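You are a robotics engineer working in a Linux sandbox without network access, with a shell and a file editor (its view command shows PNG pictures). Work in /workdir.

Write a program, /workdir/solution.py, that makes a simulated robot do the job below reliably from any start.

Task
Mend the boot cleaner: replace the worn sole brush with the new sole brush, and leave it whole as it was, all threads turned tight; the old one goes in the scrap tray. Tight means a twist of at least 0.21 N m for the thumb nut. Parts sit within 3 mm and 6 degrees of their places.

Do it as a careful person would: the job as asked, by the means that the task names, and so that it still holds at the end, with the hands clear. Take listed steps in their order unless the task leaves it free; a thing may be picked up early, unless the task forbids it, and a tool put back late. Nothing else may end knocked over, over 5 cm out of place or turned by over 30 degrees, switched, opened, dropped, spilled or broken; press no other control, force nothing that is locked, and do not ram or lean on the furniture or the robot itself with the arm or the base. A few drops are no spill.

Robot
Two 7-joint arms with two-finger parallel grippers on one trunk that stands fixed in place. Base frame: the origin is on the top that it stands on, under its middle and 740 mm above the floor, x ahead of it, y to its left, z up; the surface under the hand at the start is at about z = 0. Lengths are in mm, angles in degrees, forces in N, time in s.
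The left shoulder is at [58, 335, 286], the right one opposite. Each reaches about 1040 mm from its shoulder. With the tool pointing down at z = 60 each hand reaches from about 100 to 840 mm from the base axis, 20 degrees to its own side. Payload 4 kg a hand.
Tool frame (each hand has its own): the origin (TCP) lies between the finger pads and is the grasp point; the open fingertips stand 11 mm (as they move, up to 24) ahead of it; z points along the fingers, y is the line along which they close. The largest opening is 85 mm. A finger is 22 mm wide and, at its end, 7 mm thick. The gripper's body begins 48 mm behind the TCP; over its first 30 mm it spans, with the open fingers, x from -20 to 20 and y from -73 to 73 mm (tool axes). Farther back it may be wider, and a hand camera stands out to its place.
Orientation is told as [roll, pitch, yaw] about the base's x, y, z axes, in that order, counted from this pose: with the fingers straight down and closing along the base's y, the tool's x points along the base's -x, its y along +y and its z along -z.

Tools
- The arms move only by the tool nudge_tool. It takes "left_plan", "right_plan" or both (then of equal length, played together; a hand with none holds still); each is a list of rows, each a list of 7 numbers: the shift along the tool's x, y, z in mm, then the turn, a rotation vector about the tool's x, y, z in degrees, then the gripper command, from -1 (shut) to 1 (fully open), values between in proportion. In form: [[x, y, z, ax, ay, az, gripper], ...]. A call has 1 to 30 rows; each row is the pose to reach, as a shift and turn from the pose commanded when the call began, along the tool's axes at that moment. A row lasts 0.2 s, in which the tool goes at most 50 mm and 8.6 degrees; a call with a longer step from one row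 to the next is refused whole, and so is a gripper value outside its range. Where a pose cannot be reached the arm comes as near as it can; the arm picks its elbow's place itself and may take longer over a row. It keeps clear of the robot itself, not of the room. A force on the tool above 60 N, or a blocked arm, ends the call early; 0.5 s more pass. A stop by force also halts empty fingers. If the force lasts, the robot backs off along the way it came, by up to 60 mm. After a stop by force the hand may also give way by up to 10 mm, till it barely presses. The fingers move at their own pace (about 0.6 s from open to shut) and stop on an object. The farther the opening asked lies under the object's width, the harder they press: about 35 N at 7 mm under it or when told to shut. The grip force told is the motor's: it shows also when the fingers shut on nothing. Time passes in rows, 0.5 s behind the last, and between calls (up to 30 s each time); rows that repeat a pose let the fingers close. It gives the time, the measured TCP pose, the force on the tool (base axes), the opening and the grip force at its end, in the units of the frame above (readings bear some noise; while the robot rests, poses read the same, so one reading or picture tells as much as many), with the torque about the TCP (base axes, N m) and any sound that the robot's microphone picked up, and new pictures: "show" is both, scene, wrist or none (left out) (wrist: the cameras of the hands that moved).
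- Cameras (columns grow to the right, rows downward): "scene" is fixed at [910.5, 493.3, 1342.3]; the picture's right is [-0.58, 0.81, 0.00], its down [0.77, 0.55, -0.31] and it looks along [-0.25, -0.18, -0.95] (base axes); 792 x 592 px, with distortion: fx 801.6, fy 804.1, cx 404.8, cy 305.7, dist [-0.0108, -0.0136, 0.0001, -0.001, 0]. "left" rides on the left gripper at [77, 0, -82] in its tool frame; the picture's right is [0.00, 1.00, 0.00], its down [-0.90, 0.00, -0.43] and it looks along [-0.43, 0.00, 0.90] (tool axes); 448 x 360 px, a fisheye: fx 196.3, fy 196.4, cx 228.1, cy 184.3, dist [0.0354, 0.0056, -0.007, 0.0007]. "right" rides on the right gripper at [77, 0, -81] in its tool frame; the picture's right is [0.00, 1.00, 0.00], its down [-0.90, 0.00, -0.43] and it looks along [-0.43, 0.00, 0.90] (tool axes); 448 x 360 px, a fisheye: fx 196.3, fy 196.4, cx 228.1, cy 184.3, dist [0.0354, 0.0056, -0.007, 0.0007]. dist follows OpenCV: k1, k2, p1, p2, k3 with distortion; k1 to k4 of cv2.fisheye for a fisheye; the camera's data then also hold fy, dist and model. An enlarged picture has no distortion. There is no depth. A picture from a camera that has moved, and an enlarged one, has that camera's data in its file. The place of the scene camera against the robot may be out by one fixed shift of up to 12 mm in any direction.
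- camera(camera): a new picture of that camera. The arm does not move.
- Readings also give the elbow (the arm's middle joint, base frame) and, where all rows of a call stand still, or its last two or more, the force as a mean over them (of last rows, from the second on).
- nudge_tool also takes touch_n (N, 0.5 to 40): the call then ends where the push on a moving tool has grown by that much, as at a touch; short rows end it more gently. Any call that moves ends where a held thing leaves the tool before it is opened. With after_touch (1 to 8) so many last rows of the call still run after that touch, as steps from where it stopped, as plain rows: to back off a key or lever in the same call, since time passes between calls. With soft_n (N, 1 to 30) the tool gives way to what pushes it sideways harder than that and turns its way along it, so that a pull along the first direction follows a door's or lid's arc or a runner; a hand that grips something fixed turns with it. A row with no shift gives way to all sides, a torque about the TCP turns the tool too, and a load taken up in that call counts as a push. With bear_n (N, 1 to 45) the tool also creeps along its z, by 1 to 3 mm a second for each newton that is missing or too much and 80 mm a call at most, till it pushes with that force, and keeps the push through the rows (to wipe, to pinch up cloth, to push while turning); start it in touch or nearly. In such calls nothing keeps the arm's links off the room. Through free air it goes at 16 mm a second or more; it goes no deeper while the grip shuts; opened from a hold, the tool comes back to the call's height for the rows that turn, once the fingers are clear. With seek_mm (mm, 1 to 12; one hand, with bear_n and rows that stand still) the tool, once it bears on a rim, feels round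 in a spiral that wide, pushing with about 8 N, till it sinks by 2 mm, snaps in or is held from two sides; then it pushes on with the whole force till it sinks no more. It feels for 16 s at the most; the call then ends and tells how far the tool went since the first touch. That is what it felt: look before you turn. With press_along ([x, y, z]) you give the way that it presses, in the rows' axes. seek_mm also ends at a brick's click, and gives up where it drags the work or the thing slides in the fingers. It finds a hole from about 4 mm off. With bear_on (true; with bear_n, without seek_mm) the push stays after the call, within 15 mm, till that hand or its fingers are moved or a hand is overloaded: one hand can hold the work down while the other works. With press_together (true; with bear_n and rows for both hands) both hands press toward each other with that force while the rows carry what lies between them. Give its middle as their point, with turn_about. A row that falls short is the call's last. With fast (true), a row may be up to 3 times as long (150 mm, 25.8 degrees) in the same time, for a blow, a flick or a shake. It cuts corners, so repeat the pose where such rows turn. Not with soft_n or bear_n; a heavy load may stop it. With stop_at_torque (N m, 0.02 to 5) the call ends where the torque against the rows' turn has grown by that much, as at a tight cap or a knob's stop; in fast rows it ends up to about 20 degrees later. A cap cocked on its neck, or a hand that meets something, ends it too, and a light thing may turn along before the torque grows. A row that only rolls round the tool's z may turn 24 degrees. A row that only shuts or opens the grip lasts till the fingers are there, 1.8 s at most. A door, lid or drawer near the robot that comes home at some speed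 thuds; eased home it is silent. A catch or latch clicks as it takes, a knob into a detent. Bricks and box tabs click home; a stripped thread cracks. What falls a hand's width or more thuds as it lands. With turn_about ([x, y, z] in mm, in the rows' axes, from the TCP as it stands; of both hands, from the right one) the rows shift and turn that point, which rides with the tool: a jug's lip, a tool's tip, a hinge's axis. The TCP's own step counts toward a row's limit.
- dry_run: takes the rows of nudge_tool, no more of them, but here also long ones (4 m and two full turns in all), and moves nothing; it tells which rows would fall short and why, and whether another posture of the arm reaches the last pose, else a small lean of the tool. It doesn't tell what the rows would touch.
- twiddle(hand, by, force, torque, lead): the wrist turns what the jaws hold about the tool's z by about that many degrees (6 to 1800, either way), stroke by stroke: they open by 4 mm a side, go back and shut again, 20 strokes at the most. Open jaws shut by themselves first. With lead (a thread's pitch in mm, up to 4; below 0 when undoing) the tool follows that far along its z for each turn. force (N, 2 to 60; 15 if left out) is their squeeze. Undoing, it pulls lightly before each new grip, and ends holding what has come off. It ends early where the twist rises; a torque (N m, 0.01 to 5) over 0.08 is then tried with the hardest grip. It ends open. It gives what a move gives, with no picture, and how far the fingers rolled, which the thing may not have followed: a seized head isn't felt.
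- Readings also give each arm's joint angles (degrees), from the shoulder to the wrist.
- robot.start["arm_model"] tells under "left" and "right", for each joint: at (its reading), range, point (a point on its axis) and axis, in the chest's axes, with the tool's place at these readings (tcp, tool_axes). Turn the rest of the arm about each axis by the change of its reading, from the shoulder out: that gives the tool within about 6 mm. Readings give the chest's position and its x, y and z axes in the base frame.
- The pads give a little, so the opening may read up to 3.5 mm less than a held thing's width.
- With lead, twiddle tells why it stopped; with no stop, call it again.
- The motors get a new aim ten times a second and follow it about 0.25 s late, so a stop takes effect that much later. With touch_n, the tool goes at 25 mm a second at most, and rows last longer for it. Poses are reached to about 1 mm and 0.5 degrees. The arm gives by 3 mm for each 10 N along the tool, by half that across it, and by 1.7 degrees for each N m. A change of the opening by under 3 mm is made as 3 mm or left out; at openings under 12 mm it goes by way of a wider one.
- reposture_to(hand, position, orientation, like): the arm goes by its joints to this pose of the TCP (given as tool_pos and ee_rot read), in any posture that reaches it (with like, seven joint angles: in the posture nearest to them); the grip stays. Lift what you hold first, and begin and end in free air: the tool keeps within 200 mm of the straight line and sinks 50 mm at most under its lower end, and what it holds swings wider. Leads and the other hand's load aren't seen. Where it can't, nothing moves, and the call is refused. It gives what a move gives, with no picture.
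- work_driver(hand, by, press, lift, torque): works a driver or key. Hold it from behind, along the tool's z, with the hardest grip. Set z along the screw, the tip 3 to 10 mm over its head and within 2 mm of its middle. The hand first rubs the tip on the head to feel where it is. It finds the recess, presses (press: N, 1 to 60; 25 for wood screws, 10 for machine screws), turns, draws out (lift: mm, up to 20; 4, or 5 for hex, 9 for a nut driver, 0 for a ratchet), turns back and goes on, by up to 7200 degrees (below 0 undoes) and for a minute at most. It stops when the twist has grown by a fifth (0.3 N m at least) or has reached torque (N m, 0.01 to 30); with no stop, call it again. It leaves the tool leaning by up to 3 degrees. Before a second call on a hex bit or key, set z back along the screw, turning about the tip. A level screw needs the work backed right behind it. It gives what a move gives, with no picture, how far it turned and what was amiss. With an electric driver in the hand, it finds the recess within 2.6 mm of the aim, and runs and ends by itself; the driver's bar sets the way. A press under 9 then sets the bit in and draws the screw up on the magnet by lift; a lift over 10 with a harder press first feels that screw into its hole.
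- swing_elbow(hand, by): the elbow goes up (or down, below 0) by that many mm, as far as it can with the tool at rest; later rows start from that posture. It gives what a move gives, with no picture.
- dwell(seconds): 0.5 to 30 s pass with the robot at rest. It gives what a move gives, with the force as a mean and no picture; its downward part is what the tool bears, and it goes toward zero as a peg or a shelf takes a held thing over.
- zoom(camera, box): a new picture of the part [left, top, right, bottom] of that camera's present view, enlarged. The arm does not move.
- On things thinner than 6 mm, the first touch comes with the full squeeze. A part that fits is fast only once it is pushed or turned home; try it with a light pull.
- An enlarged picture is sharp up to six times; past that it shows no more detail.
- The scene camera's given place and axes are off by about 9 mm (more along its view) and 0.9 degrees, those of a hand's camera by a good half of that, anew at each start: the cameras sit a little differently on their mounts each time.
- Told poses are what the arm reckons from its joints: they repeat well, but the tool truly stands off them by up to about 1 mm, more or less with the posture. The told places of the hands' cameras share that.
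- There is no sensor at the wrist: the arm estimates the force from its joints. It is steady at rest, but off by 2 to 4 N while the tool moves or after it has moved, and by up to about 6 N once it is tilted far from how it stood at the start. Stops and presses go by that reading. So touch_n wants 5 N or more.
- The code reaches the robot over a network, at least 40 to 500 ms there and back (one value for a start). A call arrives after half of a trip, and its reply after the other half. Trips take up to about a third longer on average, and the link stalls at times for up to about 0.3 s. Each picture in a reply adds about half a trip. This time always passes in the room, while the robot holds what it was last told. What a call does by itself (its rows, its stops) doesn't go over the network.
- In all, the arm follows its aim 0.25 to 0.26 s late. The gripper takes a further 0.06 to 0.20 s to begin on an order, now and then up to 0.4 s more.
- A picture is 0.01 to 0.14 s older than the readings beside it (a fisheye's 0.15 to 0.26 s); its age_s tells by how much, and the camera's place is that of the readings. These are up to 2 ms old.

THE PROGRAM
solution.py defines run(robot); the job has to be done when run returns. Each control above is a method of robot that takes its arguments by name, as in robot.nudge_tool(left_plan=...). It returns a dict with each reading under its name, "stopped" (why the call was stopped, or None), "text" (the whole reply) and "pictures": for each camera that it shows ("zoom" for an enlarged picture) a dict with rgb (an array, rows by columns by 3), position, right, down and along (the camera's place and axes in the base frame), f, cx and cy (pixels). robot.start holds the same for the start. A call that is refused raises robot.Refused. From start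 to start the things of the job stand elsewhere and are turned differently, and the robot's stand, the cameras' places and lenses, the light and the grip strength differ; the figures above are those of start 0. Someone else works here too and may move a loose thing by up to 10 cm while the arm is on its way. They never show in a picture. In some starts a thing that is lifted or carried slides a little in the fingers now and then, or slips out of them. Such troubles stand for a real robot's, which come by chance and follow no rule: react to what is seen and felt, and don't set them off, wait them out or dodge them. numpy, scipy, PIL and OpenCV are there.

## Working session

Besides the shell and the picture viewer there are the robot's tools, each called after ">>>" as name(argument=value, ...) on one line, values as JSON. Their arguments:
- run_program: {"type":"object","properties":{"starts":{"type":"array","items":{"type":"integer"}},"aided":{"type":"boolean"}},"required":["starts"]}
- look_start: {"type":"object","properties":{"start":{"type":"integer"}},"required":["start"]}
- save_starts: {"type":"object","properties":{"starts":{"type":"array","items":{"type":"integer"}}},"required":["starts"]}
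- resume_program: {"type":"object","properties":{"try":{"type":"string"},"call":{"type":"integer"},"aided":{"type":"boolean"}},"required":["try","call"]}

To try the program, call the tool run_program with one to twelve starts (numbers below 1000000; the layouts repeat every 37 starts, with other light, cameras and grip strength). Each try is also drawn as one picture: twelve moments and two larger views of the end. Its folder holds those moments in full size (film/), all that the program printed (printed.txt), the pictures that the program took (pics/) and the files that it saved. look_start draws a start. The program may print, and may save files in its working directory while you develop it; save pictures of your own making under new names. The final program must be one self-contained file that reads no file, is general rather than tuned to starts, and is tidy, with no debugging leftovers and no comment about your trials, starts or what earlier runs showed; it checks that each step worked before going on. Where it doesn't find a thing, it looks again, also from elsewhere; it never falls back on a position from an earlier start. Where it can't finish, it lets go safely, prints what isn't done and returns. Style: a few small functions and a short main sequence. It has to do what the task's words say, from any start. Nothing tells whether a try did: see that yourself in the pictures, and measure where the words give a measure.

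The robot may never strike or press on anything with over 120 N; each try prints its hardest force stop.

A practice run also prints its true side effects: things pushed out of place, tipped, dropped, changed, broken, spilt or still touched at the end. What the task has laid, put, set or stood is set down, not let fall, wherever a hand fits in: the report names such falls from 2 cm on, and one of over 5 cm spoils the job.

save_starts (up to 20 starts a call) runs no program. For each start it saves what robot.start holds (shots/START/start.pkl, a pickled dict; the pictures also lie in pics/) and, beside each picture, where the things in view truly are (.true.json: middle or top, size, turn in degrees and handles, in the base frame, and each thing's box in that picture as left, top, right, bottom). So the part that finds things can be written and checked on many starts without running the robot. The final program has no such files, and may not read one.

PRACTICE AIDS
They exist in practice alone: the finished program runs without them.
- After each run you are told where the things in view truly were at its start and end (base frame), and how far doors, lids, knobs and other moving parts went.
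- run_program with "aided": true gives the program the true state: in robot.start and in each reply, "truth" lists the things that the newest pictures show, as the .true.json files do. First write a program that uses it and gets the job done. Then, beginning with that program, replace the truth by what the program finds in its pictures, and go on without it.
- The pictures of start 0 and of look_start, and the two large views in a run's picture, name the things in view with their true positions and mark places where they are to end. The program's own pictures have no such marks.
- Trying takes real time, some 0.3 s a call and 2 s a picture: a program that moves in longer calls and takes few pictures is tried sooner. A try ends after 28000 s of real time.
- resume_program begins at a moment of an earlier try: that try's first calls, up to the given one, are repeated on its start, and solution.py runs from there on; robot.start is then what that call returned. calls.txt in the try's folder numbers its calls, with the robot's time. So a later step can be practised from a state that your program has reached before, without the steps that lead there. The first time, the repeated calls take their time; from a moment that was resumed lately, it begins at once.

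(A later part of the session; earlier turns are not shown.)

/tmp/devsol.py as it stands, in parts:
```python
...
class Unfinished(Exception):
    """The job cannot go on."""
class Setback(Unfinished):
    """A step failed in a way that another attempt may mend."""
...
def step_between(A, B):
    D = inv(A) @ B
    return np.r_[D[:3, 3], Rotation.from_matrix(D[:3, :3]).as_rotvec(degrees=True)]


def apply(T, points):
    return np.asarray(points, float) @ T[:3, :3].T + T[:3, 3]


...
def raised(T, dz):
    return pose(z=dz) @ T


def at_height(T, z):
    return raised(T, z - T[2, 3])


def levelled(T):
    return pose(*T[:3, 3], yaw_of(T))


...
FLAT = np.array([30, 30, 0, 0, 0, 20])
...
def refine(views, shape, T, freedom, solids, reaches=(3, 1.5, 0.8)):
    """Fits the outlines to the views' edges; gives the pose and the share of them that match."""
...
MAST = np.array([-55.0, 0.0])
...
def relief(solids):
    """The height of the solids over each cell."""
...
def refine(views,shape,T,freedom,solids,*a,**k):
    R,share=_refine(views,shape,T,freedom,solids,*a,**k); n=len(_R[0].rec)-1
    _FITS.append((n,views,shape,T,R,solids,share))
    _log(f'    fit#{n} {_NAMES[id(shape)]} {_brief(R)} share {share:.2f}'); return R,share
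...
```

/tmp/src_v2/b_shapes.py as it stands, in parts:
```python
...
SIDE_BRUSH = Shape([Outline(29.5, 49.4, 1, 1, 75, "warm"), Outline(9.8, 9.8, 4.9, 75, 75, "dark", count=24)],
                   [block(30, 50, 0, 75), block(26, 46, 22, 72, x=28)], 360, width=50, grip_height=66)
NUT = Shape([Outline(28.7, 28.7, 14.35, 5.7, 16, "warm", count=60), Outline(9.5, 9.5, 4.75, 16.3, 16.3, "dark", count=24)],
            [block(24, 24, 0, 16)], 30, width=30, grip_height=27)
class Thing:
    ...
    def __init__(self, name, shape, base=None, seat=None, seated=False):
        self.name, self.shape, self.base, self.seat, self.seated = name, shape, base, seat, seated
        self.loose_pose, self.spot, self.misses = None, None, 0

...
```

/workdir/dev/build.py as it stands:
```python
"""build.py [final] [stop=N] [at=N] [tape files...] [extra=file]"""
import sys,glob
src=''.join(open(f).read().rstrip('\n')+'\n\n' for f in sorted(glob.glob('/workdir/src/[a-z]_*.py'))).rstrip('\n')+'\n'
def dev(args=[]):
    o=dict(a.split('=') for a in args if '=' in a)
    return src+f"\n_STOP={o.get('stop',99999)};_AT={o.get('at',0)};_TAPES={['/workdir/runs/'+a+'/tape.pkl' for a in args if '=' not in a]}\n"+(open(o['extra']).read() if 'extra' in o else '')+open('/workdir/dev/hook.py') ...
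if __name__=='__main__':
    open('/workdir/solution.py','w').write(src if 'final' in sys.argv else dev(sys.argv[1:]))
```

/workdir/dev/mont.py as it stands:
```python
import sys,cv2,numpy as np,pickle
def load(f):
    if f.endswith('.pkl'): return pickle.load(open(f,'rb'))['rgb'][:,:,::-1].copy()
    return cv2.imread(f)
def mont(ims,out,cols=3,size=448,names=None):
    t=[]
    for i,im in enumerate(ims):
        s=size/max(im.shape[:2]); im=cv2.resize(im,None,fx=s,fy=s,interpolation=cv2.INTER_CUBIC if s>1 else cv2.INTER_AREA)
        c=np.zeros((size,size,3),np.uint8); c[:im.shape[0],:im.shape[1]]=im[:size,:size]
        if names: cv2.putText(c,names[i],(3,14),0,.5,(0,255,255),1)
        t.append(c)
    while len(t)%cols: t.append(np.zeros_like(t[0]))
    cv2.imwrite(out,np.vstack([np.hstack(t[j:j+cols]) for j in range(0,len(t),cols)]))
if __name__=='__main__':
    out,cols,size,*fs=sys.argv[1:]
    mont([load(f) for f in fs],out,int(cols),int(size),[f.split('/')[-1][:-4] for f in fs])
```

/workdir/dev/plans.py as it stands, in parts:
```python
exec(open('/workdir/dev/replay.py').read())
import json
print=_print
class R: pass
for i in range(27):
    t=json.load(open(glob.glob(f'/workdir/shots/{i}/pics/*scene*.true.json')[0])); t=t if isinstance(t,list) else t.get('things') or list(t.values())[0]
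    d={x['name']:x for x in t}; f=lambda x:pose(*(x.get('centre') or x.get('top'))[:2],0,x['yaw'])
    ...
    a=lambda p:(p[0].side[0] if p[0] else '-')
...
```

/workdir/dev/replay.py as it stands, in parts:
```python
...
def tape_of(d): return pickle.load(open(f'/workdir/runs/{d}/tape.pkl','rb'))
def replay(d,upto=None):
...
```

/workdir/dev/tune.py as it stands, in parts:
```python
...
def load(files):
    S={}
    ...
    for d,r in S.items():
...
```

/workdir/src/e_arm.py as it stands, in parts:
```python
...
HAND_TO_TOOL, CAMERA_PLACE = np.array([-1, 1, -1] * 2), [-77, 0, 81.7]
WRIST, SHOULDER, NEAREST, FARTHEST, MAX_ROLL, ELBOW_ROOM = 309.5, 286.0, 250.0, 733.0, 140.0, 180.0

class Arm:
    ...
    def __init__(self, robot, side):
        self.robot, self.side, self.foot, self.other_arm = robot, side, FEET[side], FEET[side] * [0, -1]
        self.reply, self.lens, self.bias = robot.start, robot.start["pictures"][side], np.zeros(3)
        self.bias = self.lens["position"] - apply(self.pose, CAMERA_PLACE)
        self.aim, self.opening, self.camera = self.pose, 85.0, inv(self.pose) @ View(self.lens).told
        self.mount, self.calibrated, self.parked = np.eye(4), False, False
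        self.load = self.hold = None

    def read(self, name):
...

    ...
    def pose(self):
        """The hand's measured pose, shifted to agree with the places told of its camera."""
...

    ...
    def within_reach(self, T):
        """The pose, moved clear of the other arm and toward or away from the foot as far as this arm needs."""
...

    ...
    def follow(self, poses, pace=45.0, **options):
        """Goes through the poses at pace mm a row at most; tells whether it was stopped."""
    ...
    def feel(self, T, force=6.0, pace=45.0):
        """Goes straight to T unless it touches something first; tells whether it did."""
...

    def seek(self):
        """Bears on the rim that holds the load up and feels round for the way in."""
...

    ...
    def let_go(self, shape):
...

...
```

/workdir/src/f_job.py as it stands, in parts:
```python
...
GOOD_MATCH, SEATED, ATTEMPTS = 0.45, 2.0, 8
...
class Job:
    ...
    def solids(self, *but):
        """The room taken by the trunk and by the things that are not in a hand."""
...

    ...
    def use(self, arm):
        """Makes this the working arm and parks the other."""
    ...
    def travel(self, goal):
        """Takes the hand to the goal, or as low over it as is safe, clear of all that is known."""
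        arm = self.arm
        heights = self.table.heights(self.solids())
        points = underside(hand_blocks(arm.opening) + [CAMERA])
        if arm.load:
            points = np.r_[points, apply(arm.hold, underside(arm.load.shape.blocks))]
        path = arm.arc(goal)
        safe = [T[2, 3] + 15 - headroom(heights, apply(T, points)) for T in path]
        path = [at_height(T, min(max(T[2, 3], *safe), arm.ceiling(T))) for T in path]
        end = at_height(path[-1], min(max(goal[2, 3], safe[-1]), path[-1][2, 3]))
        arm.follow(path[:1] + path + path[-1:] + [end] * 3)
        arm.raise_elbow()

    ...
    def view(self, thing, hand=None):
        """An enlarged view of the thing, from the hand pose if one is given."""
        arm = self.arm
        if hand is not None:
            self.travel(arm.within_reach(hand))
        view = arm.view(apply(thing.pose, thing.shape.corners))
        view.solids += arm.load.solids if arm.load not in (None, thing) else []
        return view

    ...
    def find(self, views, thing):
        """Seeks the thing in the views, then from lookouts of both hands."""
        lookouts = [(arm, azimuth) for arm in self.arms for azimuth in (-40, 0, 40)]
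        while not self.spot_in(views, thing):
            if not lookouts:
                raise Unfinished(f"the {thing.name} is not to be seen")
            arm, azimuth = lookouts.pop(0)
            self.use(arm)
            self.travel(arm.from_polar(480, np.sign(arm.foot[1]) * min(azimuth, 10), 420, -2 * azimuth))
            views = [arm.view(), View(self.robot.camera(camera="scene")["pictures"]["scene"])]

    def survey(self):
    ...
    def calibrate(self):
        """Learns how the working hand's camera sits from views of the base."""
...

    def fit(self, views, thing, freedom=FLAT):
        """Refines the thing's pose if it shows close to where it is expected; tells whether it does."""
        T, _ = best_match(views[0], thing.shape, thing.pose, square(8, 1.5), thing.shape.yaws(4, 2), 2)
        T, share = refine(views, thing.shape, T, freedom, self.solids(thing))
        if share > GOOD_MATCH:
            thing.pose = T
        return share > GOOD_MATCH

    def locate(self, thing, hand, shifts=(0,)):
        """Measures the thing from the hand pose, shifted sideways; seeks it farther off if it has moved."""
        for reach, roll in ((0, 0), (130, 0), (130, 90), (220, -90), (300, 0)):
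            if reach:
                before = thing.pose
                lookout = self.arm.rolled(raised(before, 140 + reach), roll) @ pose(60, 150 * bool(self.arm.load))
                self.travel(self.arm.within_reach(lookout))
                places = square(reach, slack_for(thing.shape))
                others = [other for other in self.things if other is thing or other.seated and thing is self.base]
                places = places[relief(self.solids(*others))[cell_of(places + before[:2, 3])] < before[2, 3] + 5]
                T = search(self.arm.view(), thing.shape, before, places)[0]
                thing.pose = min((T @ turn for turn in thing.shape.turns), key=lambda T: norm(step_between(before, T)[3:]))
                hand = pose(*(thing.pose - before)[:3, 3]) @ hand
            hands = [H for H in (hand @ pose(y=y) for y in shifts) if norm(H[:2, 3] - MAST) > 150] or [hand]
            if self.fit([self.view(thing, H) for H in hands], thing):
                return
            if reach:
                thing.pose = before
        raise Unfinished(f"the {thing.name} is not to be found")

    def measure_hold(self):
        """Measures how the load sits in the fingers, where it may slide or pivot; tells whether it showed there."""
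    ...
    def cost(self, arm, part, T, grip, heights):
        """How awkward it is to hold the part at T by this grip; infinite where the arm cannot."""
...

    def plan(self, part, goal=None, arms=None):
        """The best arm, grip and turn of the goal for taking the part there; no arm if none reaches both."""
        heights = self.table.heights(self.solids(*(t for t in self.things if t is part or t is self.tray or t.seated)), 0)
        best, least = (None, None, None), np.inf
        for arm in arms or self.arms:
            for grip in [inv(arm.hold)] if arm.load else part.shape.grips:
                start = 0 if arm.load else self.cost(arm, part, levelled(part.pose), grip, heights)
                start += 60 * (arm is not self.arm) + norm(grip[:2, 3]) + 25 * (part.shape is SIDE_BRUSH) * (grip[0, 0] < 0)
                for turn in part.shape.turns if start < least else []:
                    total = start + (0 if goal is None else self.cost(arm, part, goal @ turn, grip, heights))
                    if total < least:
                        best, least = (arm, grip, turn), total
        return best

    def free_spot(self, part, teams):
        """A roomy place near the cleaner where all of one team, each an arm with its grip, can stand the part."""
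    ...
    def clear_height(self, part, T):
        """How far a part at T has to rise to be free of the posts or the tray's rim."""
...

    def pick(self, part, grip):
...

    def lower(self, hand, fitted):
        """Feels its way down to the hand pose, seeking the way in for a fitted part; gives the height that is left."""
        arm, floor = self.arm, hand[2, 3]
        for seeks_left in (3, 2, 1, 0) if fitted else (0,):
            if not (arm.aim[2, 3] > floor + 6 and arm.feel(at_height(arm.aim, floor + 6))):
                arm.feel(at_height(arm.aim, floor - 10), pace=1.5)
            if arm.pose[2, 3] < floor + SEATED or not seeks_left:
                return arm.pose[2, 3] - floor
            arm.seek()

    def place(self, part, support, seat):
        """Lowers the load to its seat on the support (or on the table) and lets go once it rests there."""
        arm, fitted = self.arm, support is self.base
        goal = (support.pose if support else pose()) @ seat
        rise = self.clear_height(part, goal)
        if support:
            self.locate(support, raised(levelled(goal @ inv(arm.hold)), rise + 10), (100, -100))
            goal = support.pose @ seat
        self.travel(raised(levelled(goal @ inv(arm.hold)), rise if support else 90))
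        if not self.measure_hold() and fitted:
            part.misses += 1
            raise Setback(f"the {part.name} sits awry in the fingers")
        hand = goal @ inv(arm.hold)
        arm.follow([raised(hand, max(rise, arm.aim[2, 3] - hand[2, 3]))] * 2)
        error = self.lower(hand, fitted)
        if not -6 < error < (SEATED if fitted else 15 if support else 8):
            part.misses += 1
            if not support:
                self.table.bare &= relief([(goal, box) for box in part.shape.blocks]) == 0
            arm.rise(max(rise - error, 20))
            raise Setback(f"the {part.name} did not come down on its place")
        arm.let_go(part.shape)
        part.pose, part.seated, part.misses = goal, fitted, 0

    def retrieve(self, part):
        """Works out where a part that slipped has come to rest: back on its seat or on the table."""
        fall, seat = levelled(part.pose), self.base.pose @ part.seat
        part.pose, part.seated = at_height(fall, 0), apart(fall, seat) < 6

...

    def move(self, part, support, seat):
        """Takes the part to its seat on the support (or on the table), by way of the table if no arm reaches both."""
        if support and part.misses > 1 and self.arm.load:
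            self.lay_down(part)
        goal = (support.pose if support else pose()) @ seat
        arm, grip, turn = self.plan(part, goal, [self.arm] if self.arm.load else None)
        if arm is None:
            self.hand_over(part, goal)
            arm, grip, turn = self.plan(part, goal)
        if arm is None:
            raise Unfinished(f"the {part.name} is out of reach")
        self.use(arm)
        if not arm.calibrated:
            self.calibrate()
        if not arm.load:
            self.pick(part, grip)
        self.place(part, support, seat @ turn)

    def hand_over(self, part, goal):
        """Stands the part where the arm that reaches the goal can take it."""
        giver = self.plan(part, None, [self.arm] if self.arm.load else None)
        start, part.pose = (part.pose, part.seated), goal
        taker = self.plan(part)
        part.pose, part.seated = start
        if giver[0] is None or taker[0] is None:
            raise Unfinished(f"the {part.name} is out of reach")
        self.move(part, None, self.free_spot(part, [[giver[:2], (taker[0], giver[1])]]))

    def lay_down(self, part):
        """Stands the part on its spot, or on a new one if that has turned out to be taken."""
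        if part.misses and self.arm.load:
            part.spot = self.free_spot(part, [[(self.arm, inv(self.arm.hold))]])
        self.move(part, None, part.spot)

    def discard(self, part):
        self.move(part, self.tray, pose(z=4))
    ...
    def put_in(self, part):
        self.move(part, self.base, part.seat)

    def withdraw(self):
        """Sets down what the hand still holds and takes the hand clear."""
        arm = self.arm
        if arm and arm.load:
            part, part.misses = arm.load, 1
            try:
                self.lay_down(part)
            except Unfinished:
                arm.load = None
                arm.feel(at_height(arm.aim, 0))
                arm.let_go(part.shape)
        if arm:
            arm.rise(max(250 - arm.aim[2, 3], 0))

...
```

>>> run_program(starts=[8,9,17,7,10,59], aided=true)

```text
start 8: the program ran to its end; ended at 812 s after 303 calls; force stops 0; side effects: none; picture: runs/017_start8/film.png
truly, at the start (base frame, mm): boot cleaner base middle [232.0, -233.0, 62.0], turned 93.0 degrees; keeper frame middle [232.0, -233.0, 42.0], turned 93.0 degrees; new sole brush middle [242.0, 28.0, 20.0], turned 60.0 degrees; side brush middle [236.0, -321.0, 71.0], turned 93.0 degrees; side brush middle [228.0, -144.0, 71.0], turned -87.0 degrees; thumb nut middle [236.0, -332.0, 117.0], turned 93.0 degrees; thumb nut middle [228.0, -133.0, 117.0], turned 93.0 degrees; worn sole brush middle [232.0, -233.0, 34.0], turned 93.0 degrees; scrap top [225.0, -530.0, 4.0], turned 90.0 degrees; scrap tray middle [225.0, -530.0, 15.0], turned 90.0 degrees
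truly, at the end (base frame, mm): boot cleaner base middle [232.0, -233.0, 62.0], turned 93.0 degrees; keeper frame middle [232.0, -232.0, 42.0], turned 93.0 degrees; new sole brush middle [232.0, -233.0, 34.0], turned 92.0 degrees; side brush middle [129.0, 67.0, 38.0], turned 90.0 degrees; side brush middle [227.0, -144.0, 72.0], turned -87.0 degrees; thumb nut middle [315.0, -54.0, 8.0], turned 118.0 degrees; thumb nut middle [169.0, 182.0, 8.0], turned 114.0 degrees; worn sole brush middle [224.0, -528.0, 24.0], turned 90.0 degrees; scrap top [225.0, -530.0, 4.0], turned 90.0 degrees
>> the left arm did not get where it was sent; trying again
>> the left arm did not get where it was sent; trying again
>> the left arm did not get where it was sent; trying again
>> the left arm did not get where it was sent; trying again
>> the left arm did not get where it was sent; trying again
>> the left arm did not get where it was sent; trying again
>> the left arm did not get where it was sent; trying again
>> the left arm did not get where it was sent; trying again
>> Stopped: the side brush could not be brought to its place. Not done: put in the side brush, put on the thumb nut, put on the thumb nut.
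calls 303 time 812.1 cpu 18

start 9: the program ran to its end; ended at 1087 s after 357 calls; force stops 0; side effects: none; picture: runs/017_start9/film.png
truly, at the start (base frame, mm): boot cleaner base middle [210.0, 40.0, 62.0], turned 22.0 degrees; keeper frame middle [210.0, 40.0, 42.0], turned 22.0 degrees; new sole brush middle [326.0, 284.0, 20.0], turned -134.0 degrees; side brush middle [128.0, 7.0, 71.0], turned 22.0 degrees; side brush middle [292.0, 73.0, 71.0], turned -158.0 degrees; thumb nut middle [118.0, 2.0, 117.0], turned 22.0 degrees; thumb nut middle [303.0, 77.0, 117.0], turned 22.0 degrees; worn sole brush middle [210.0, 40.0, 34.0], turned 22.0 degrees; scrap top [375.0, -280.0, 4.0], turned 90.0 degrees; scrap tray middle [375.0, -280.0, 15.0], turned 90.0 degrees
truly, at the end (base frame, mm): boot cleaner base middle [210.0, 40.0, 62.0], turned 22.0 degrees; keeper frame middle [211.0, 40.0, 42.0], turned 22.0 degrees; new sole brush middle [210.0, 39.0, 34.0], turned -158.0 degrees; side brush middle [129.0, 7.0, 71.0], turned 22.0 degrees; side brush middle [292.0, 74.0, 71.0], turned -158.0 degrees; thumb nut middle [118.0, 2.0, 117.0], turned 8.0 degrees; thumb nut middle [303.0, 77.0, 117.0], turned -1.0 degrees; worn sole brush middle [375.0, -280.0, 24.0], turned 91.0 degrees; scrap top [375.0, -280.0, 4.0], turned 90.0 degrees; scrap tray middle [375.0, -280.0, 15.0], turned 90.0 degrees
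>> the side brush did not come down on its place; trying again
>> The boot cleaner is mended.
calls 357 time 1086.6 cpu 19

start 17: the program ran to its end; ended at 1074 s after 387 calls; force stops 0; side effects: none; picture: runs/017_start17/film.png
truly, at the start (base frame, mm): boot cleaner base middle [283.0, -252.0, 62.0], turned 93.0 degrees; keeper frame middle [283.0, -252.0, 42.0], turned 93.0 degrees; new sole brush middle [257.0, 79.0, 20.0], turned -31.0 degrees; side brush middle [288.0, -340.0, 71.0], turned 93.0 degrees; side brush middle [279.0, -164.0, 71.0], turned -87.0 degrees; thumb nut middle [288.0, -352.0, 117.0], turned 93.0 degrees; thumb nut middle [278.0, -152.0, 117.0], turned 93.0 degrees; worn sole brush middle [283.0, -252.0, 34.0], turned 93.0 degrees; scrap top [325.0, -530.0, 4.0], turned 90.0 degrees; scrap tray middle [325.0, -530.0, 15.0], turned 90.0 degrees
truly, at the end (base frame, mm): boot cleaner base middle [283.0, -252.0, 62.0], turned 93.0 degrees; keeper frame middle [283.0, -252.0, 42.0], turned 93.0 degrees; new sole brush middle [283.0, -252.0, 34.0], turned -87.0 degrees; side brush middle [288.0, -339.0, 71.0], turned 92.0 degrees; side brush middle [279.0, -163.0, 71.0], turned -86.0 degrees; thumb nut middle [288.0, -352.0, 117.0], turned 77.0 degrees; thumb nut middle [278.0, -152.0, 117.0], turned 74.0 degrees; worn sole brush middle [326.0, -530.0, 24.0], turned 90.0 degrees; scrap top [325.0, -530.0, 4.0], turned 90.0 degrees; scrap tray middle [325.0, -530.0, 15.0], turned 90.0 degrees
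>> the fingers missed the new sole brush; trying again
>> The boot cleaner is mended.
calls 387 time 1074.4 cpu 20

start 7: the program ran to its end; ended at 752 s after 303 calls; force stops 0; side effects: none; picture: runs/017_start7/film.png
truly, at the start (base frame, mm): boot cleaner base middle [487.0, 78.0, 62.0], turned -175.0 degrees; keeper frame middle [487.0, 78.0, 42.0], turned -175.0 degrees; new sole brush middle [182.0, 249.0, 20.0], turned -101.0 degrees; side brush middle [575.0, 86.0, 71.0], turned -175.0 degrees; side brush middle [399.0, 71.0, 71.0], turned 5.0 degrees; thumb nut middle [587.0, 87.0, 117.0], turned -175.0 degrees; thumb nut middle [388.0, 70.0, 117.0], turned -175.0 degrees; worn sole brush middle [487.0, 78.0, 34.0], turned -175.0 degrees; scrap top [780.0, 275.0, 4.0], turned 180.0 degrees; leaflet middle [491.0, -186.0, 133.0], turned -174.0 degrees
truly, at the end (base frame, mm): boot cleaner base middle [488.0, 77.0, 62.0], turned -176.0 degrees; keeper frame middle [488.0, 77.0, 42.0], turned -176.0 degrees; new sole brush middle [488.0, 77.0, 34.0], turned -175.0 degrees; side brush middle [592.0, -34.0, 25.0], turned -168.0 degrees; side brush middle [400.0, 71.0, 72.0], turned 7.0 degrees; thumb nut middle [681.0, 127.0, 8.0], turned 175.0 degrees; thumb nut middle [540.0, 333.0, 8.0], turned -157.0 degrees; worn sole brush middle [780.0, 272.0, 24.0], turned -180.0 degrees; scrap top [780.0, 275.0, 4.0], turned 180.0 degrees; leaflet middle [490.0, -189.0, 133.0], turned -175.0 degrees
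>> the side brush did not come down on its place; trying again
>> the side brush slipped from the fingers; trying again
>> Stopped: the side brush is not to be found. Not done: put in the side brush, put on the thumb nut, put on the thumb nut.
calls 303 time 752.1 cpu 21

start 10: the program ran to its end; ended at 1195 s after 391 calls; force stops 0; side effects: none; picture: runs/017_start10/film.png
truly, at the start (base frame, mm): boot cleaner base middle [248.0, 6.0, 62.0], turned 28.0 degrees; keeper frame middle [248.0, 6.0, 42.0], turned 28.0 degrees; new sole brush middle [295.0, 397.0, 20.0], turned 84.0 degrees; side brush middle [170.0, -36.0, 71.0], turned 28.0 degrees; side brush middle [325.0, 47.0, 71.0], turned -152.0 degrees; thumb nut middle [159.0, -41.0, 117.0], turned 28.0 degrees; thumb nut middle [336.0, 53.0, 117.0], turned 28.0 degrees; worn sole brush middle [248.0, 6.0, 34.0], turned 28.0 degrees; scrap top [375.0, -380.0, 4.0], turned 90.0 degrees; scrap tray middle [375.0, -380.0, 15.0], turned 90.0 degrees
truly, at the end (base frame, mm): boot cleaner base middle [248.0, 7.0, 62.0], turned 29.0 degrees; keeper frame middle [248.0, 8.0, 42.0], turned 28.0 degrees; new sole brush middle [248.0, 7.0, 34.0], turned -151.0 degrees; side brush middle [170.0, -35.0, 71.0], turned 29.0 degrees; side brush middle [326.0, 49.0, 71.0], turned -151.0 degrees; thumb nut middle [160.0, -41.0, 117.0], turned 14.0 degrees; thumb nut middle [335.0, 55.0, 117.0], turned 14.0 degrees; worn sole brush middle [376.0, -380.0, 24.0], turned -91.0 degrees; scrap top [375.0, -380.0, 4.0], turned 90.0 degrees
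>> the fingers met something on their way to the new sole brush; trying again
>> the side brush did not come down on its place; trying again
>> The boot cleaner is mended.
calls 391 time 1194.8 cpu 20

start 59: the program ran to its end; ended at 950 s after 358 calls; force stops 0; side effects: none; picture: runs/017_start59/film.png
truly, at the start (base frame, mm): boot cleaner base middle [400.0, 264.0, 62.0], turned 159.0 degrees; keeper frame middle [400.0, 264.0, 42.0], turned 159.0 degrees; new sole brush middle [122.0, 141.0, 20.0], turned 64.0 degrees; side brush middle [483.0, 232.0, 71.0], turned 159.0 degrees; side brush middle [318.0, 296.0, 71.0], turned -21.0 degrees; thumb nut middle [494.0, 228.0, 117.0], turned 159.0 degrees; thumb nut middle [307.0, 300.0, 117.0], turned 159.0 degrees; worn sole brush middle [400.0, 264.0, 34.0], turned 159.0 degrees; scrap top [780.0, 275.0, 4.0], turned 180.0 degrees; leaflet middle [557.0, -264.0, 133.0], turned 177.0 degrees
truly, at the end (base frame, mm): boot cleaner base middle [400.0, 264.0, 62.0], turned 159.0 degrees; keeper frame middle [400.0, 265.0, 42.0], turned 159.0 degrees; new sole brush middle [400.0, 264.0, 34.0], turned -21.0 degrees; side brush middle [483.0, 232.0, 71.0], turned 159.0 degrees; side brush middle [319.0, 296.0, 71.0], turned -21.0 degrees; thumb nut middle [493.0, 228.0, 117.0], turned 140.0 degrees; thumb nut middle [307.0, 300.0, 117.0], turned 139.0 degrees; worn sole brush middle [780.0, 276.0, 24.0], turned -179.0 degrees; scrap top [780.0, 275.0, 4.0], turned 180.0 degrees; scrap tray middle [780.0, 275.0, 15.0], turned 180.0 degrees
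>> The boot cleaner is mended.
calls 358 time 949.8 cpu 20
```

```bash
cd /workdir; cat > dev/why.sh <<'E'
#!/bin/bash
# why.sh run pattern before after [width]
grep -m1 -B$3 -A$4 "$2" /workdir/runs/$1/log.txt | grep -v "zoom" | sed -e "s/'touch_n': //; s/  */ /g; s/\[ /[/g; s/q3,7 /q/; s/'bear_n': 10, //" | cut -c1-${5:-250}
E
chmod +x dev/why.sh; dev/why.sh 017_start8 "did not get" 8 0 330; for s in 9 7 10; do echo == $s; dev/why.sh 017_start$s "did not come down" 20 0; done;  python3 dev/events.py runs/017* | cut -c1-130
```

```text
 fit#285 SIDE_BRUSH [120.6 79.8 0.4 119.5 0. 0. ] share 0.77
 fit#285 SIDE_BRUSH [120.6 79.8 0.4 119.5 -0. 0. ] share 0.77
 hold change [-0.9 -0.4 0.6 0. 0. -0.1] now [-0.9 -0.4 -65.4 -0.1 0. 0. ]
 #286 l 5 {7} t775.6 p[120.7 80.1 74.5] r[0.1 -0.2 119.8] F[-0.7 -0.4 -2.7] Tz0.03 o50.1/35.9 q8,-7 
 #287 l 1 {12} t776.6 p[121.1 80.1 81.5] r[0.1 -0.2 119.8] F[0.2 0.6 -3. ] Tz0.05 o50.1/35.9 q8,-7 
place side brush base
locate base
 #288 l 19 t780.4 p[179.4 -313.3 207.1] r[0. 0.2 94.3] F[-0.3 0.9 -1. ] Tz0.16 o50.1/35.5 q6,8 ['left hand out of reach, approached as far as the arm can: row 15 (row 15: the arm would meet the other arm; short by 27.0 mm and 2.0 degrees)']
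>> the left arm did not get where it was sent; trying again
== 9
 #225 r 12 t631.2 p[153.5 -91.3 211.3] r[0. 0.1 21.6] F[1.5 1.3 -1.1] Tz-0.15 o50.2/39.2 q-19,133 
 fit#226 BASE [211.3 41. 0. 21.8 0. 0. ] share 0.85
 #227 r 9 t634.2 p[118.8 1. 203.4] r[0. 0.1 21.6] F[3.5 0. -1.7] Tz-0.03 o50.2/39.2 q-20,116 
 fit#228 SIDE_BRUSH [118.8 3.1 137.7 21.5 0. 0. ] share 0.73
 fit#228 SIDE_BRUSH [118.8 3.1 137.7 21.5 0. 0. ] share 0.73
 fit#228 SIDE_BRUSH [118.8 3.1 137.9 21.4 -0.2 0. ] share 0.74
 hold change [0.3 -0.1 -0.2 0. -0. -0.3] now [0.3 1.3 -66.3 -0.2 0. 0. ]
 #229 r 2 t636.0 p[119. 2. 203.1] r[0. 0.1 22.1] F[2.8 -0.3 -1.6] Tz0.01 o50.2/38.6 q-20,116 
 #230 r 3 {6.0} t637.8 p[119.1 2.4 188.5] r[0. 0.2 22.1] F[1.1 0.6 3.7] Tz0.14 o50.2/38.4 q-20,116 ['STOP1 touch']
 #231 r 2 {'seek_mm': 4} t643.7 p[115.8 0.3 174.6] r[-0.1 -0.8 22.1] F[1.4 -0.9 1.8] Tz-0.13 o50.2/38.4 q-21,113 ['the right: [-3.6, -1.9, -14.0]', 'STOP2 it sank and bears again, or is held from two sides']
 #232 r 2 {6.0} t645.0 p[115.6 0.3 174.6] r[-0.2 -0.7 22.1] F[0.8 -1. 2.1] Tz-0.12 o50.2/39.1 q-21,113 ['STOP1 touch']
 #233 r 2 {'seek_mm': 4} t652.3 p[116.4 2.2 103.4] r[-1.2 -1. 22.2] F[1.9 1.2 5.5] Tz-0.03 o50.2/38.8 q-18,105 ['the right: [0.9, 1.8, -71.0]', 'STOP2 it sank and bears again, or is held from two sides']
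 #234 r 9 {6.0} t653.6 p[116.4 2.2 103.5] r[-1.3 -1.1 22.2] F[2.3 1.9 2. ] Tz-0.01 o50.2/38.7 q-18,105 ['STOP2 touch']
 #235 r 2 {'seek_mm': 4} t670.8 p[116.3 1.2 103. ] r[-0.4 -1.7 22.3] F[-0.8 2.8 8.3] Tz-0.24 o50.2/38.7 q-20,103 ['the right: [-0.1, -1.0, -0.5]']
 #236 r 9 {6.0} t672.2 p[116.3 1.1 103.3] r[-0.4 -1.6 22.2] F[-1.2 1.3 0.3] Tz-0.19 o50.2/38.6 q-20,103 ['STOP3 touch']
 lowered side brush off [-2.2 0.2 3.3 -0.4 -1.6 0.2]
 #237 r 3 {15} t677.0 p[116.6 -0.1 201.1] r[-0.4 -1.8 22.2] F[1. 1.4 -0.2] Tz-0.06 o50.2/38.9 q-26,112 
>> the side brush did not come down on its place; trying again
== 7
 #264 r 11 t645.0 p[545.4 153.7 210.4] r[0. 0.1 -175.2] F[1.9 1.8 -0.8] Tz0.18 o50.1/40.5 q6,-39 
 fit#265 BASE [485.8 77.8 0. 4.7 0. 0. ] share 0.70
 #266 r 8 t647.3 p[586. 88.8 203.5] r[0. 0.1 -175.2] F[-0.7 0.9 -0.2] Tz0.14 o50.1/41.0 q6,-32 
 fit#267 SIDE_BRUSH [585.3 86.8 137.7 -175.1 0. 0. ] share 0.78
 fit#267 SIDE_BRUSH [585.3 86.8 137.7 -175.1 0. 0. ] share 0.78
 fit#267 SIDE_BRUSH [585.4 86.8 138. -175.2 -0.4 -0. ] share 0.78
 hold change [0.2 -0.1 -0.1 0. 0. 0.2] now [0.6 1.4 -66.4 0.3 0. 0. ]
 #268 r 2 t648.4 p[586.6 87.9 203.7] r[0. 0.1 -175.2] F[-0.7 0.9 -0.4] Tz0.05 o50.1/40.8 q6,-32 
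 #269 r 3 {6.0} t653.1 p[586.8 87.3 106.1] r[0. 0. -175.2] F[0. 2. -0.3] Tz-0.03 o50.1/40.5 q5,-32 
 #270 r 11 {6.0} t654.9 p[586.5 87.8 104.3] r[0. 0.1 -175.2] F[0.1 1.6 1. ] Tz-0.13 o50.1/41.0 q5,-32 ['STOP6 touch']
 #271 r 2 {'seek_mm': 4} t672.2 p[586.9 86.5 103.2] r[-1.5 0. -174. ] F[1.5 6.8 5.6] Tz0.13 o50.1/40.6 q4,-30 ['the right: [0.2, -1.5, -0.9]']
 #272 r 9 {6.0} t673.7 p[586.8 86.4 103.3] r[-1.7 0. -173.8] F[-0.8 1.4 1.8] Tz-0.01 o50.1/40.7 q4,-29 ['STOP4 touch']
 #273 r 2 {'seek_mm': 4} t682.5 p[585.9 85.1 102.8] r[-1.9 0.3 -172.6] F[-1.8 1.9 1.3] Tz-0.02 o50.1/41.1 q4,-28 ['the right: [-0.9, -1.2, -0.3]', 'STOP2 it sank and bears again, or is held from two sides']
 #274 r 9 {6.0} t683.9 p[586.1 85.1 102.8] r[-1.9 0.4 -172.7] F[-0.7 2.5 -0.3] Tz-0.05 o50.1/41.1 q4,-28 ['STOP4 touch']
 #275 r 2 {'seek_mm': 4} t701.1 p[586.9 84.3 102.1] r[-1.1 0. -171.9] F[0. 2.5 6. ] Tz-0.26 o50.1/40.8 q4,-28 ['the right: [0.9, -0.8, -0.5]']
 #276 r 8 {6.0} t702.5 p[586.5 84.4 102.6] r[-0.8 -0.2 -171.9] F[-0.3 3.5 0.1] Tz-0.2 o50.1/40.7 q4,-28 ['STOP5 touch']
 lowered side brush off [-0.6 3.8 2.3 -0.8 -0.2 3.7]
 #277 r 3 {15} t707.0 p[586.2 83.7 200.7] r[-0.8 -0.2 -171.9] F[0.4 0.9 -0.9] Tz-0.08 o50.1/40.4 q4,-28 
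>> the side brush did not come down on its place; trying again
== 10
 #278 l 11 t766.0 p[290.9 142.5 211.7] r[-0.1 0. -152.2] F[2.7 0.4 0. ] Tz-0.04 o50.0/37.8 q33,-61 
 fit#279 BASE [246.7 6.9 0. 28. 0. 0. ] share 0.89
 #280 l 9 t769.2 p[333.8 53.6 205. ] r[-0.1 0. -152.2] F[5.3 0.1 -1.2] Tz0.11 o50.0/38.0 q33,-60 
 fit#281 SIDE_BRUSH [334.5 54. 138.4 -152. 0. 0. ] share 0.81
 fit#281 SIDE_BRUSH [334.5 54. 138.4 -152. 0. 0. ] share 0.81
 fit#281 SIDE_BRUSH [334.4 54. 138.5 -152.1 -0.2 0. ] share 0.81
 hold change [-0.1 -0.2 0.1 0. -0. -0.1] now [-0.2 0.3 -66.5 -0.1 0. 0. ]
 #282 l 2 t771.1 p[334.5 52.8 204.5] r[-0.1 0. -152.2] F[5.3 0.2 -0.6] Tz0.04 o50.0/37.6 q33,-60 
 #283 l 3 {6.0} t773.6 p[334.6 53.1 175.5] r[-0.1 0. -152.2] F[3.2 0.6 -0.7] Tz0.08 o50.0/38.1 q31,-58 ['STOP2 touch']
 #284 l 2 {'seek_mm': 4} t781.3 p[336.2 52.7 104.8] r[-1.3 -0.5 -152. ] F[2.6 -0.8 2.2] Tz0.13 o50.0/38.2 q27,-54 ['the left: [1.7, -0.5, -70.9]', 'STOP2 it sank and bears again, or is held from two sides']
 #285 l 10 {6.0} t782.7 p[336.2 52.7 104.8] r[-1.2 -0.5 -152. ] F[2.5 -0.6 1.3] Tz0.11 o50.0/37.8 q27,-54 ['STOP3 touch']
 #286 l 2 {'seek_mm': 4} t800.2 p[334.8 54.6 104.4] r[-1.2 -0.2 -152. ] F[5.1 -1.5 6.7] Tz0.09 o50.0/38.2 q26,-55 ['the left: [-1.4, 1.6, -0.2]']
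 #287 l 10 {6.0} t801.6 p[334.7 54.6 104.6] r[-1.1 -0.1 -152. ] F[3.8 -0.3 2.6] Tz0.0 o50.0/37.6 q26,-55 ['STOP3 touch']
 #288 l 2 {'seek_mm': 4} t819.1 p[334.8 55.1 103.9] r[-1.3 -0.2 -150.4] F[5.3 -1.4 6.1] Tz0.01 o50.0/37.7 q26,-56 ['the left: [0.3, 0.5, -0.6]']
 #289 l 9 {6.0} t820.7 p[334.3 55.1 104.2] r[-1.1 -0.2 -150.4] F[5.5 -1.8 -1.2] Tz0.04 o50.0/37.5 q26,-56 ['STOP4 touch']
 lowered side brush off [-0.8 -2. 3.6 -1.1 -0.2 1.5]
 #290 l 3 {15} t825.4 p[333.3 56. 201.5] r[-2.1 -0.5 -150.4] F[4.1 0.5 -0.1] Tz0.09 o50.0/37.5 q29,-63 
>> the side brush did not come down on its place; trying again
017_start10 194 MOVED new sole brush [295. 397.  20.   0.] [316. 350.  20.   0.] t 575.3 
017_start10 253 slide side brush [ 13.   1. -28.   0.] [ 11.  -0. -31.   4.] z 143 
017_start10 260 slide side brush [ 11.  -1. -31.   4.] [ 11.  -0. -31.   1.] z 175 
017_start17 199 MOVED new sole brush [257.  79.  20.   0.] [345.  57.  20.   0.] t 540.2 
017_start59 218 slide keeper frame [  0.  -0. -13.   0.] [ -0.   0. -17.   0.] z 152 
017_start59 260 slide side brush [ 11.  -1. -29.   0.] [ 10.  -1. -44.   8.] z 38 
017_start59 267 slide side brush [ 10.  -1. -45.   8.] [ 10.  -1. -44.   1.] z 173 
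/017_start7 226 slide keeper frame [ -0.  -0. -13.   0.] [  0.  -1. -13.   4.] z 55 
/017_start7 280 LOST side brush [581. -14. 186.   1.] [592. -34.  25.  90.] t 711.0 stopped in row 5 (right hand): the held thing 
/017_start9 209 slide keeper frame [ -1.  -1. -13.   0.] [ -0.  -1. -13.   6.] z 111 stopped in row 2 (right hand): the force on t
/017_start9 210 slide keeper frame [ -0.  -1. -13.   6.] [ -1.  -0. -12.   0.] z 42 stopped in row 2 (right hand): it sank and bea
```

```bash
cd /workdir; cat > /tmp/t21.py <<'E'
exec(open('/workdir/dev/replay.py').read())
print=_print
t=tape_of('017_start8'); r=t[288][2]; print(r['right_elbow'],r['right_tool_pos'],r['left_elbow'],r['right_joint angles'])
t=tape_of('017_start7'); last=None
for n,(nm,kw,r) in enumerate(t):
    for x in r.get('truth') or []:
        if x['name']=='leaflet':
            k=(x['centre'],x['yaw'])
            if k!=last: print(n,x,r.get('right_tool_pos'),r.get('left_tool_pos'),r.get('right_elbow')); last=k
print([x for x in t[-3][2]['truth'] if 'side' in x['name']])
E
python3 /tmp/t21.py
```

```text
[-40.9, -373.9, 691.9] [391.1, -329.8, 660.1] [116.9, -5.0, 535.0] [20.5, -15.2, 9.7, 64.2, 9.1, 91.4, -6.9]
0 {'name': 'leaflet', 'centre': [491.0, -186.0, 133.0], 'size': [420.0, 193.0, 265.0], 'yaw': -174.0, 'tilt': 0, 'foot_top_z': [0.0, 265.0]} [372.2, -53.3, 317.3] [341.8, 307.2, 370.1] [157.0, -273.1, 691.0]
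280 {'name': 'leaflet', 'centre': [490.0, -189.0, 133.0], 'size': [420.0, 193.0, 265.0], 'yaw': -175.0, 'tilt': 0, 'foot_top_z': [0.0, 265.0]} [573.7, 79.3, 210.5] [389.4, 330.9, 660.2] [326.8, -111.8, 527.0]
[{'name': 'side brush', 'centre': [592.0, -34.0, 25.0], 'size': [54.0, 50.0, 75.0], 'yaw': -168.0, 'tilt': 90, 'foot_top_z': [0.0, 50.0]}, {'name': 'side brush', 'centre': [400.0, 71.0, 72.0], 'size': [54.0, 50.0, 75.0], 'yaw': 7.0, 'tilt': 0, 'foot_top_z': [34.0, 109.0]}]
```

View /workdir/runs/017_start7/film.png

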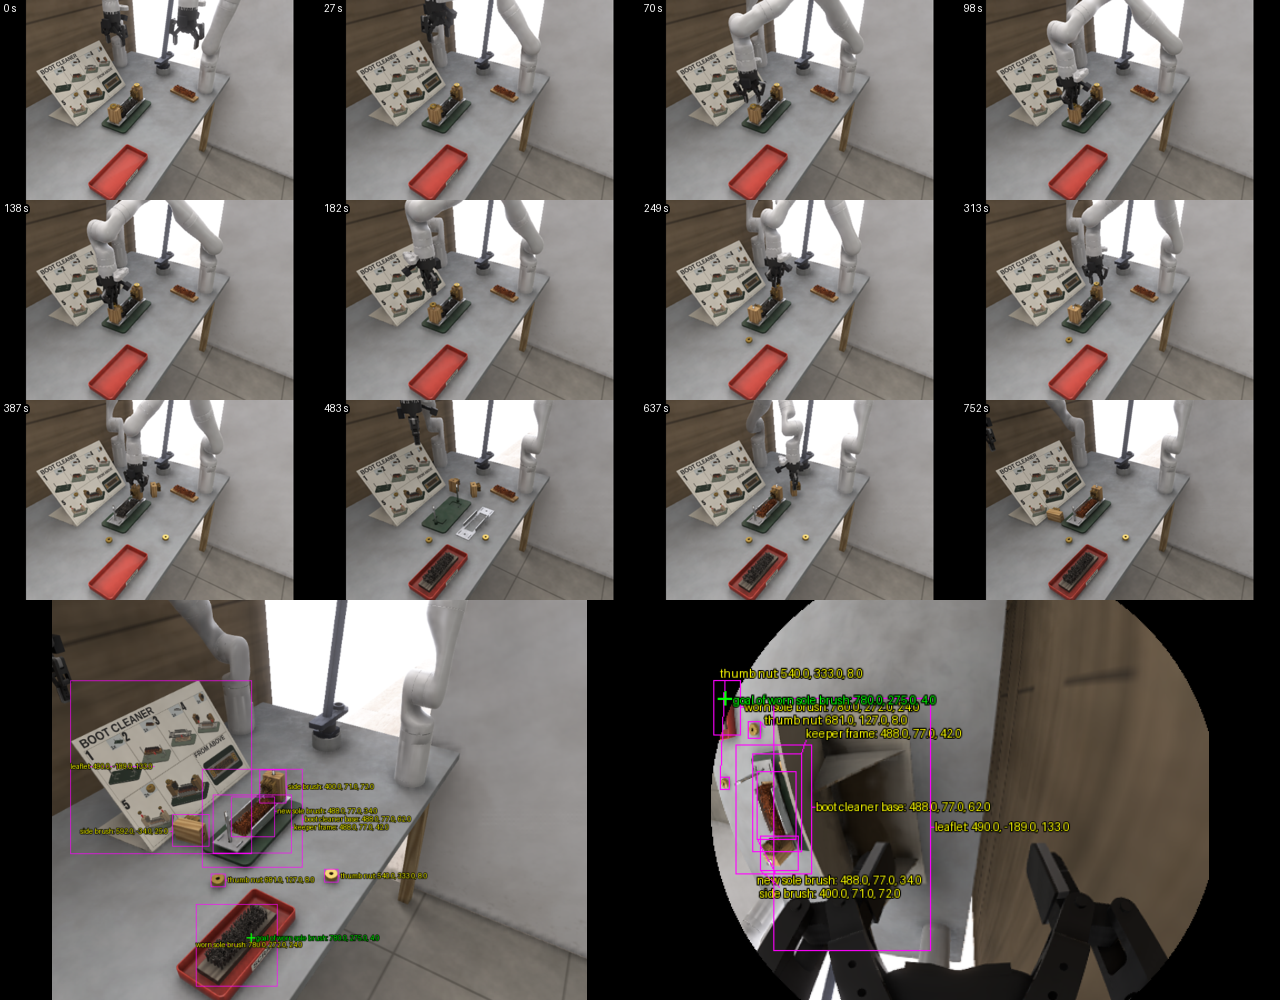

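```bash
cd /workdir; cp -r src /tmp/src_v3; python3 - <<'E'
p='src/e_arm.py'; s=open(p).read()
s=s.replace("140.0, 180.0","140.0, 155.0").replace("FEET[side] * [0, -1]","FEET[side] * [1, -1]").replace("self.other_arm","self.other_foot")
open(p,'w').write(s)
p='src/f_job.py'; s=open(p).read()
s=s.replace('''        arm = self.arm
        if hand is not None:
            self.travel(arm.within_reach(hand))
        view = arm.view(apply(thing.pose, thing.shape.corners))
        view.solids += arm.load.solids if arm.load not in (None, thing) else []
        return view
''','''        if hand is not None:
            self.travel(self.arm.within_reach(hand))
        return self.arm.view(apply(thing.pose, thing.shape.corners))
''')
s=s.replace("def locate(self, thing, hand, shifts=(0,)):","def locate(self, thing, hand):").replace("from the hand pose, shifted sideways; seeks","from the hand pose; seeks")
s=s.replace(" @ pose(60, 150 * bool(self.arm.load))"," @ pose(60)")
s=s.replace('''            hands = [H for H in (hand @ pose(y=y) for y in shifts) if norm(H[:2, 3] - MAST) > 150] or [hand]
            if self.fit([self.view(thing, H) for H in hands], thing):''','''            if self.fit([self.view(thing, hand)], thing):''')
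a=s.index("    def lower(self"); b=s.index("    def retrieve")
s=s[:a]+'''    def lower(self, hand, fitted):
        """Feels its way down to the hand pose, seeking the way in for a fitted part; gives the height that is left."""
        arm, floor = self.arm, hand[2, 3]
        for tries_left in (4, 3, 2, 1, 0) if fitted else (0,):
            if not (arm.aim[2, 3] > floor + 7 and arm.feel(at_height(arm.aim, floor + 7))):
                arm.feel(at_height(arm.aim, floor - 10), pace=1.5)
            gap = arm.pose[2, 3] - floor
            if gap < SEATED or not tries_left:
                return gap
            if arm.load.shape is SIDE_BRUSH and gap < 10:
                over_post = pose(*(arm.aim @ arm.hold - hand @ arm.hold)[:2, 3]) @ hand
                sways = [raised(over_post, z) @ pose(y=2 * (-1) ** i) for i, z in enumerate(np.arange(gap + 1.5, 0, -0.4))]
                arm.follow(sways + [over_post], pace=1.5)
            else:
                arm.seek()

    def place(self, part, support, seat):
        """Lowers the load to its seat on the support (or on the table) and lets go once it rests there."""
        arm, fitted = self.arm, support is self.base
        goal = (support.pose if support else pose()) @ seat
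        rise = self.clear_height(part, goal)
        self.travel(raised(levelled(goal @ inv(arm.hold)), rise if support else 30))
        if not self.measure_hold() and fitted:
            raise Setback(f"the {part.name} sits awry in the fingers")
        hand = goal @ inv(arm.hold)
        arm.follow([raised(hand, max(rise, arm.aim[2, 3] - hand[2, 3]))] * 2)
        gap = self.lower(hand, fitted)
        if not -6 < gap < (SEATED if fitted else 15 if support else 8):
            if not support:
                self.table.bare &= relief([(goal, box) for box in part.shape.blocks]) == 0
            arm.rise(max(rise - gap, 20))
            raise Setback(f"the {part.name} did not come down on its place")
        arm.let_go(part.shape)
        part.pose, part.seated = goal, fitted

'''+s[b:]
a=s.index("    def move(self"); b=s.index("    def hand_over")
s=s[:a]+'''    def move(self, part, support, seat):
        """Takes the part to its seat on the support (or on the table), by way of the table if no arm reaches both."""
        self.put_aside()
        goal = (support.pose if support else pose()) @ seat
        arm, grip, turn = self.plan(part, goal)
        if arm is None:
            self.hand_over(part, goal)
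            arm, grip, turn = self.plan(part, goal)
        if arm is None:
            raise Unfinished(f"the {part.name} is out of reach")
        self.take_up(arm)
        if support:
            self.locate(support, at_height(goal @ turn @ grip, 180))
        self.pick(part, grip)
        self.place(part, support, seat @ turn)

    def put_aside(self):
        """Stands on the table whatever the hand still holds."""
        if self.arm and (part := self.arm.load):
            self.place(part, None, self.free_spot(part, [[(self.arm, levelled(inv(self.arm.hold)))]]))

'''+s[b:]
s=s.replace('''        giver = self.plan(part, None, [self.arm] if self.arm.load else None)
''','''        giver = self.plan(part)
''')
s=s.replace('''        """Stands the part on its spot, or on a new one if that has turned out to be taken."""
        if part.misses and self.arm.load:
            part.spot = self.free_spot(part, [[(self.arm, inv(self.arm.hold))]])
        self.move(part, None, part.spot)
''','''        """Stands the part on its spot, or on a new one if that has turned out to be taken."""
        if self.arm.load:
            self.put_aside()
        else:
            self.move(part, None, part.spot)
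''')
s=s.replace('''            part, part.misses = arm.load, 1
            try:
                self.lay_down(part)
''','''            part = arm.load
            try:
                self.put_aside()
''')
s=s.replace('''        self.use(arm)
        if not arm.calibrated:
            self.calibrate()
        arm.opening = NUT''','''        self.take_up(arm)
        arm.opening = NUT''')
s=s.replace('''    def fit(self, views''','''    def take_up(self, arm):
        """Makes this the working arm, with its camera calibrated."""
        self.use(arm)
        if not arm.calibrated:
            self.calibrate()

    def fit(self, views''')
s=s.replace('''            for grip in [inv(arm.hold)] if arm.load else part.shape.grips:
                start = 0 if arm.load else self.cost(''','''            for grip in part.shape.grips:
                start = self.cost(''')
s=s.replace('''        self.move(part, self.base, part.seat)
''','''        self.move(part, self.base, part.seat)
        self.locate(self.base, at_height(self.arm.aim, max(self.arm.aim[2, 3] + 40, 180)))
        self.check_seat(part)

    def check_seat(self, part):
        seat, view = part.pose, self.view(part)
        T, share = refine([view], part.shape, seat, FLAT, self.solids(part))
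        print("seat", part.name, step_between(seat, T), round(share, 2))
''')
s=s.replace("self.arm.opening","self.arm.opening")
open(p,'w').write(s)
p='src/b_shapes.py'; s=open(p).read()
s=s.replace("self.loose_pose, self.spot, self.misses = None, None, 0","self.loose_pose = self.spot = None")
open(p,'w').write(s)
E
grep -n misses src/f_job.py; python3 dev/plans.py | grep -o "[0-9]* [lr-]* worn . new . tray ." | grep -e "-"; python3 dev/build.py
```

```text
0 llllllr worn l new - tray l
8 llrlllr worn - new l tray r
14 rlrrll- worn r new - tray r
```

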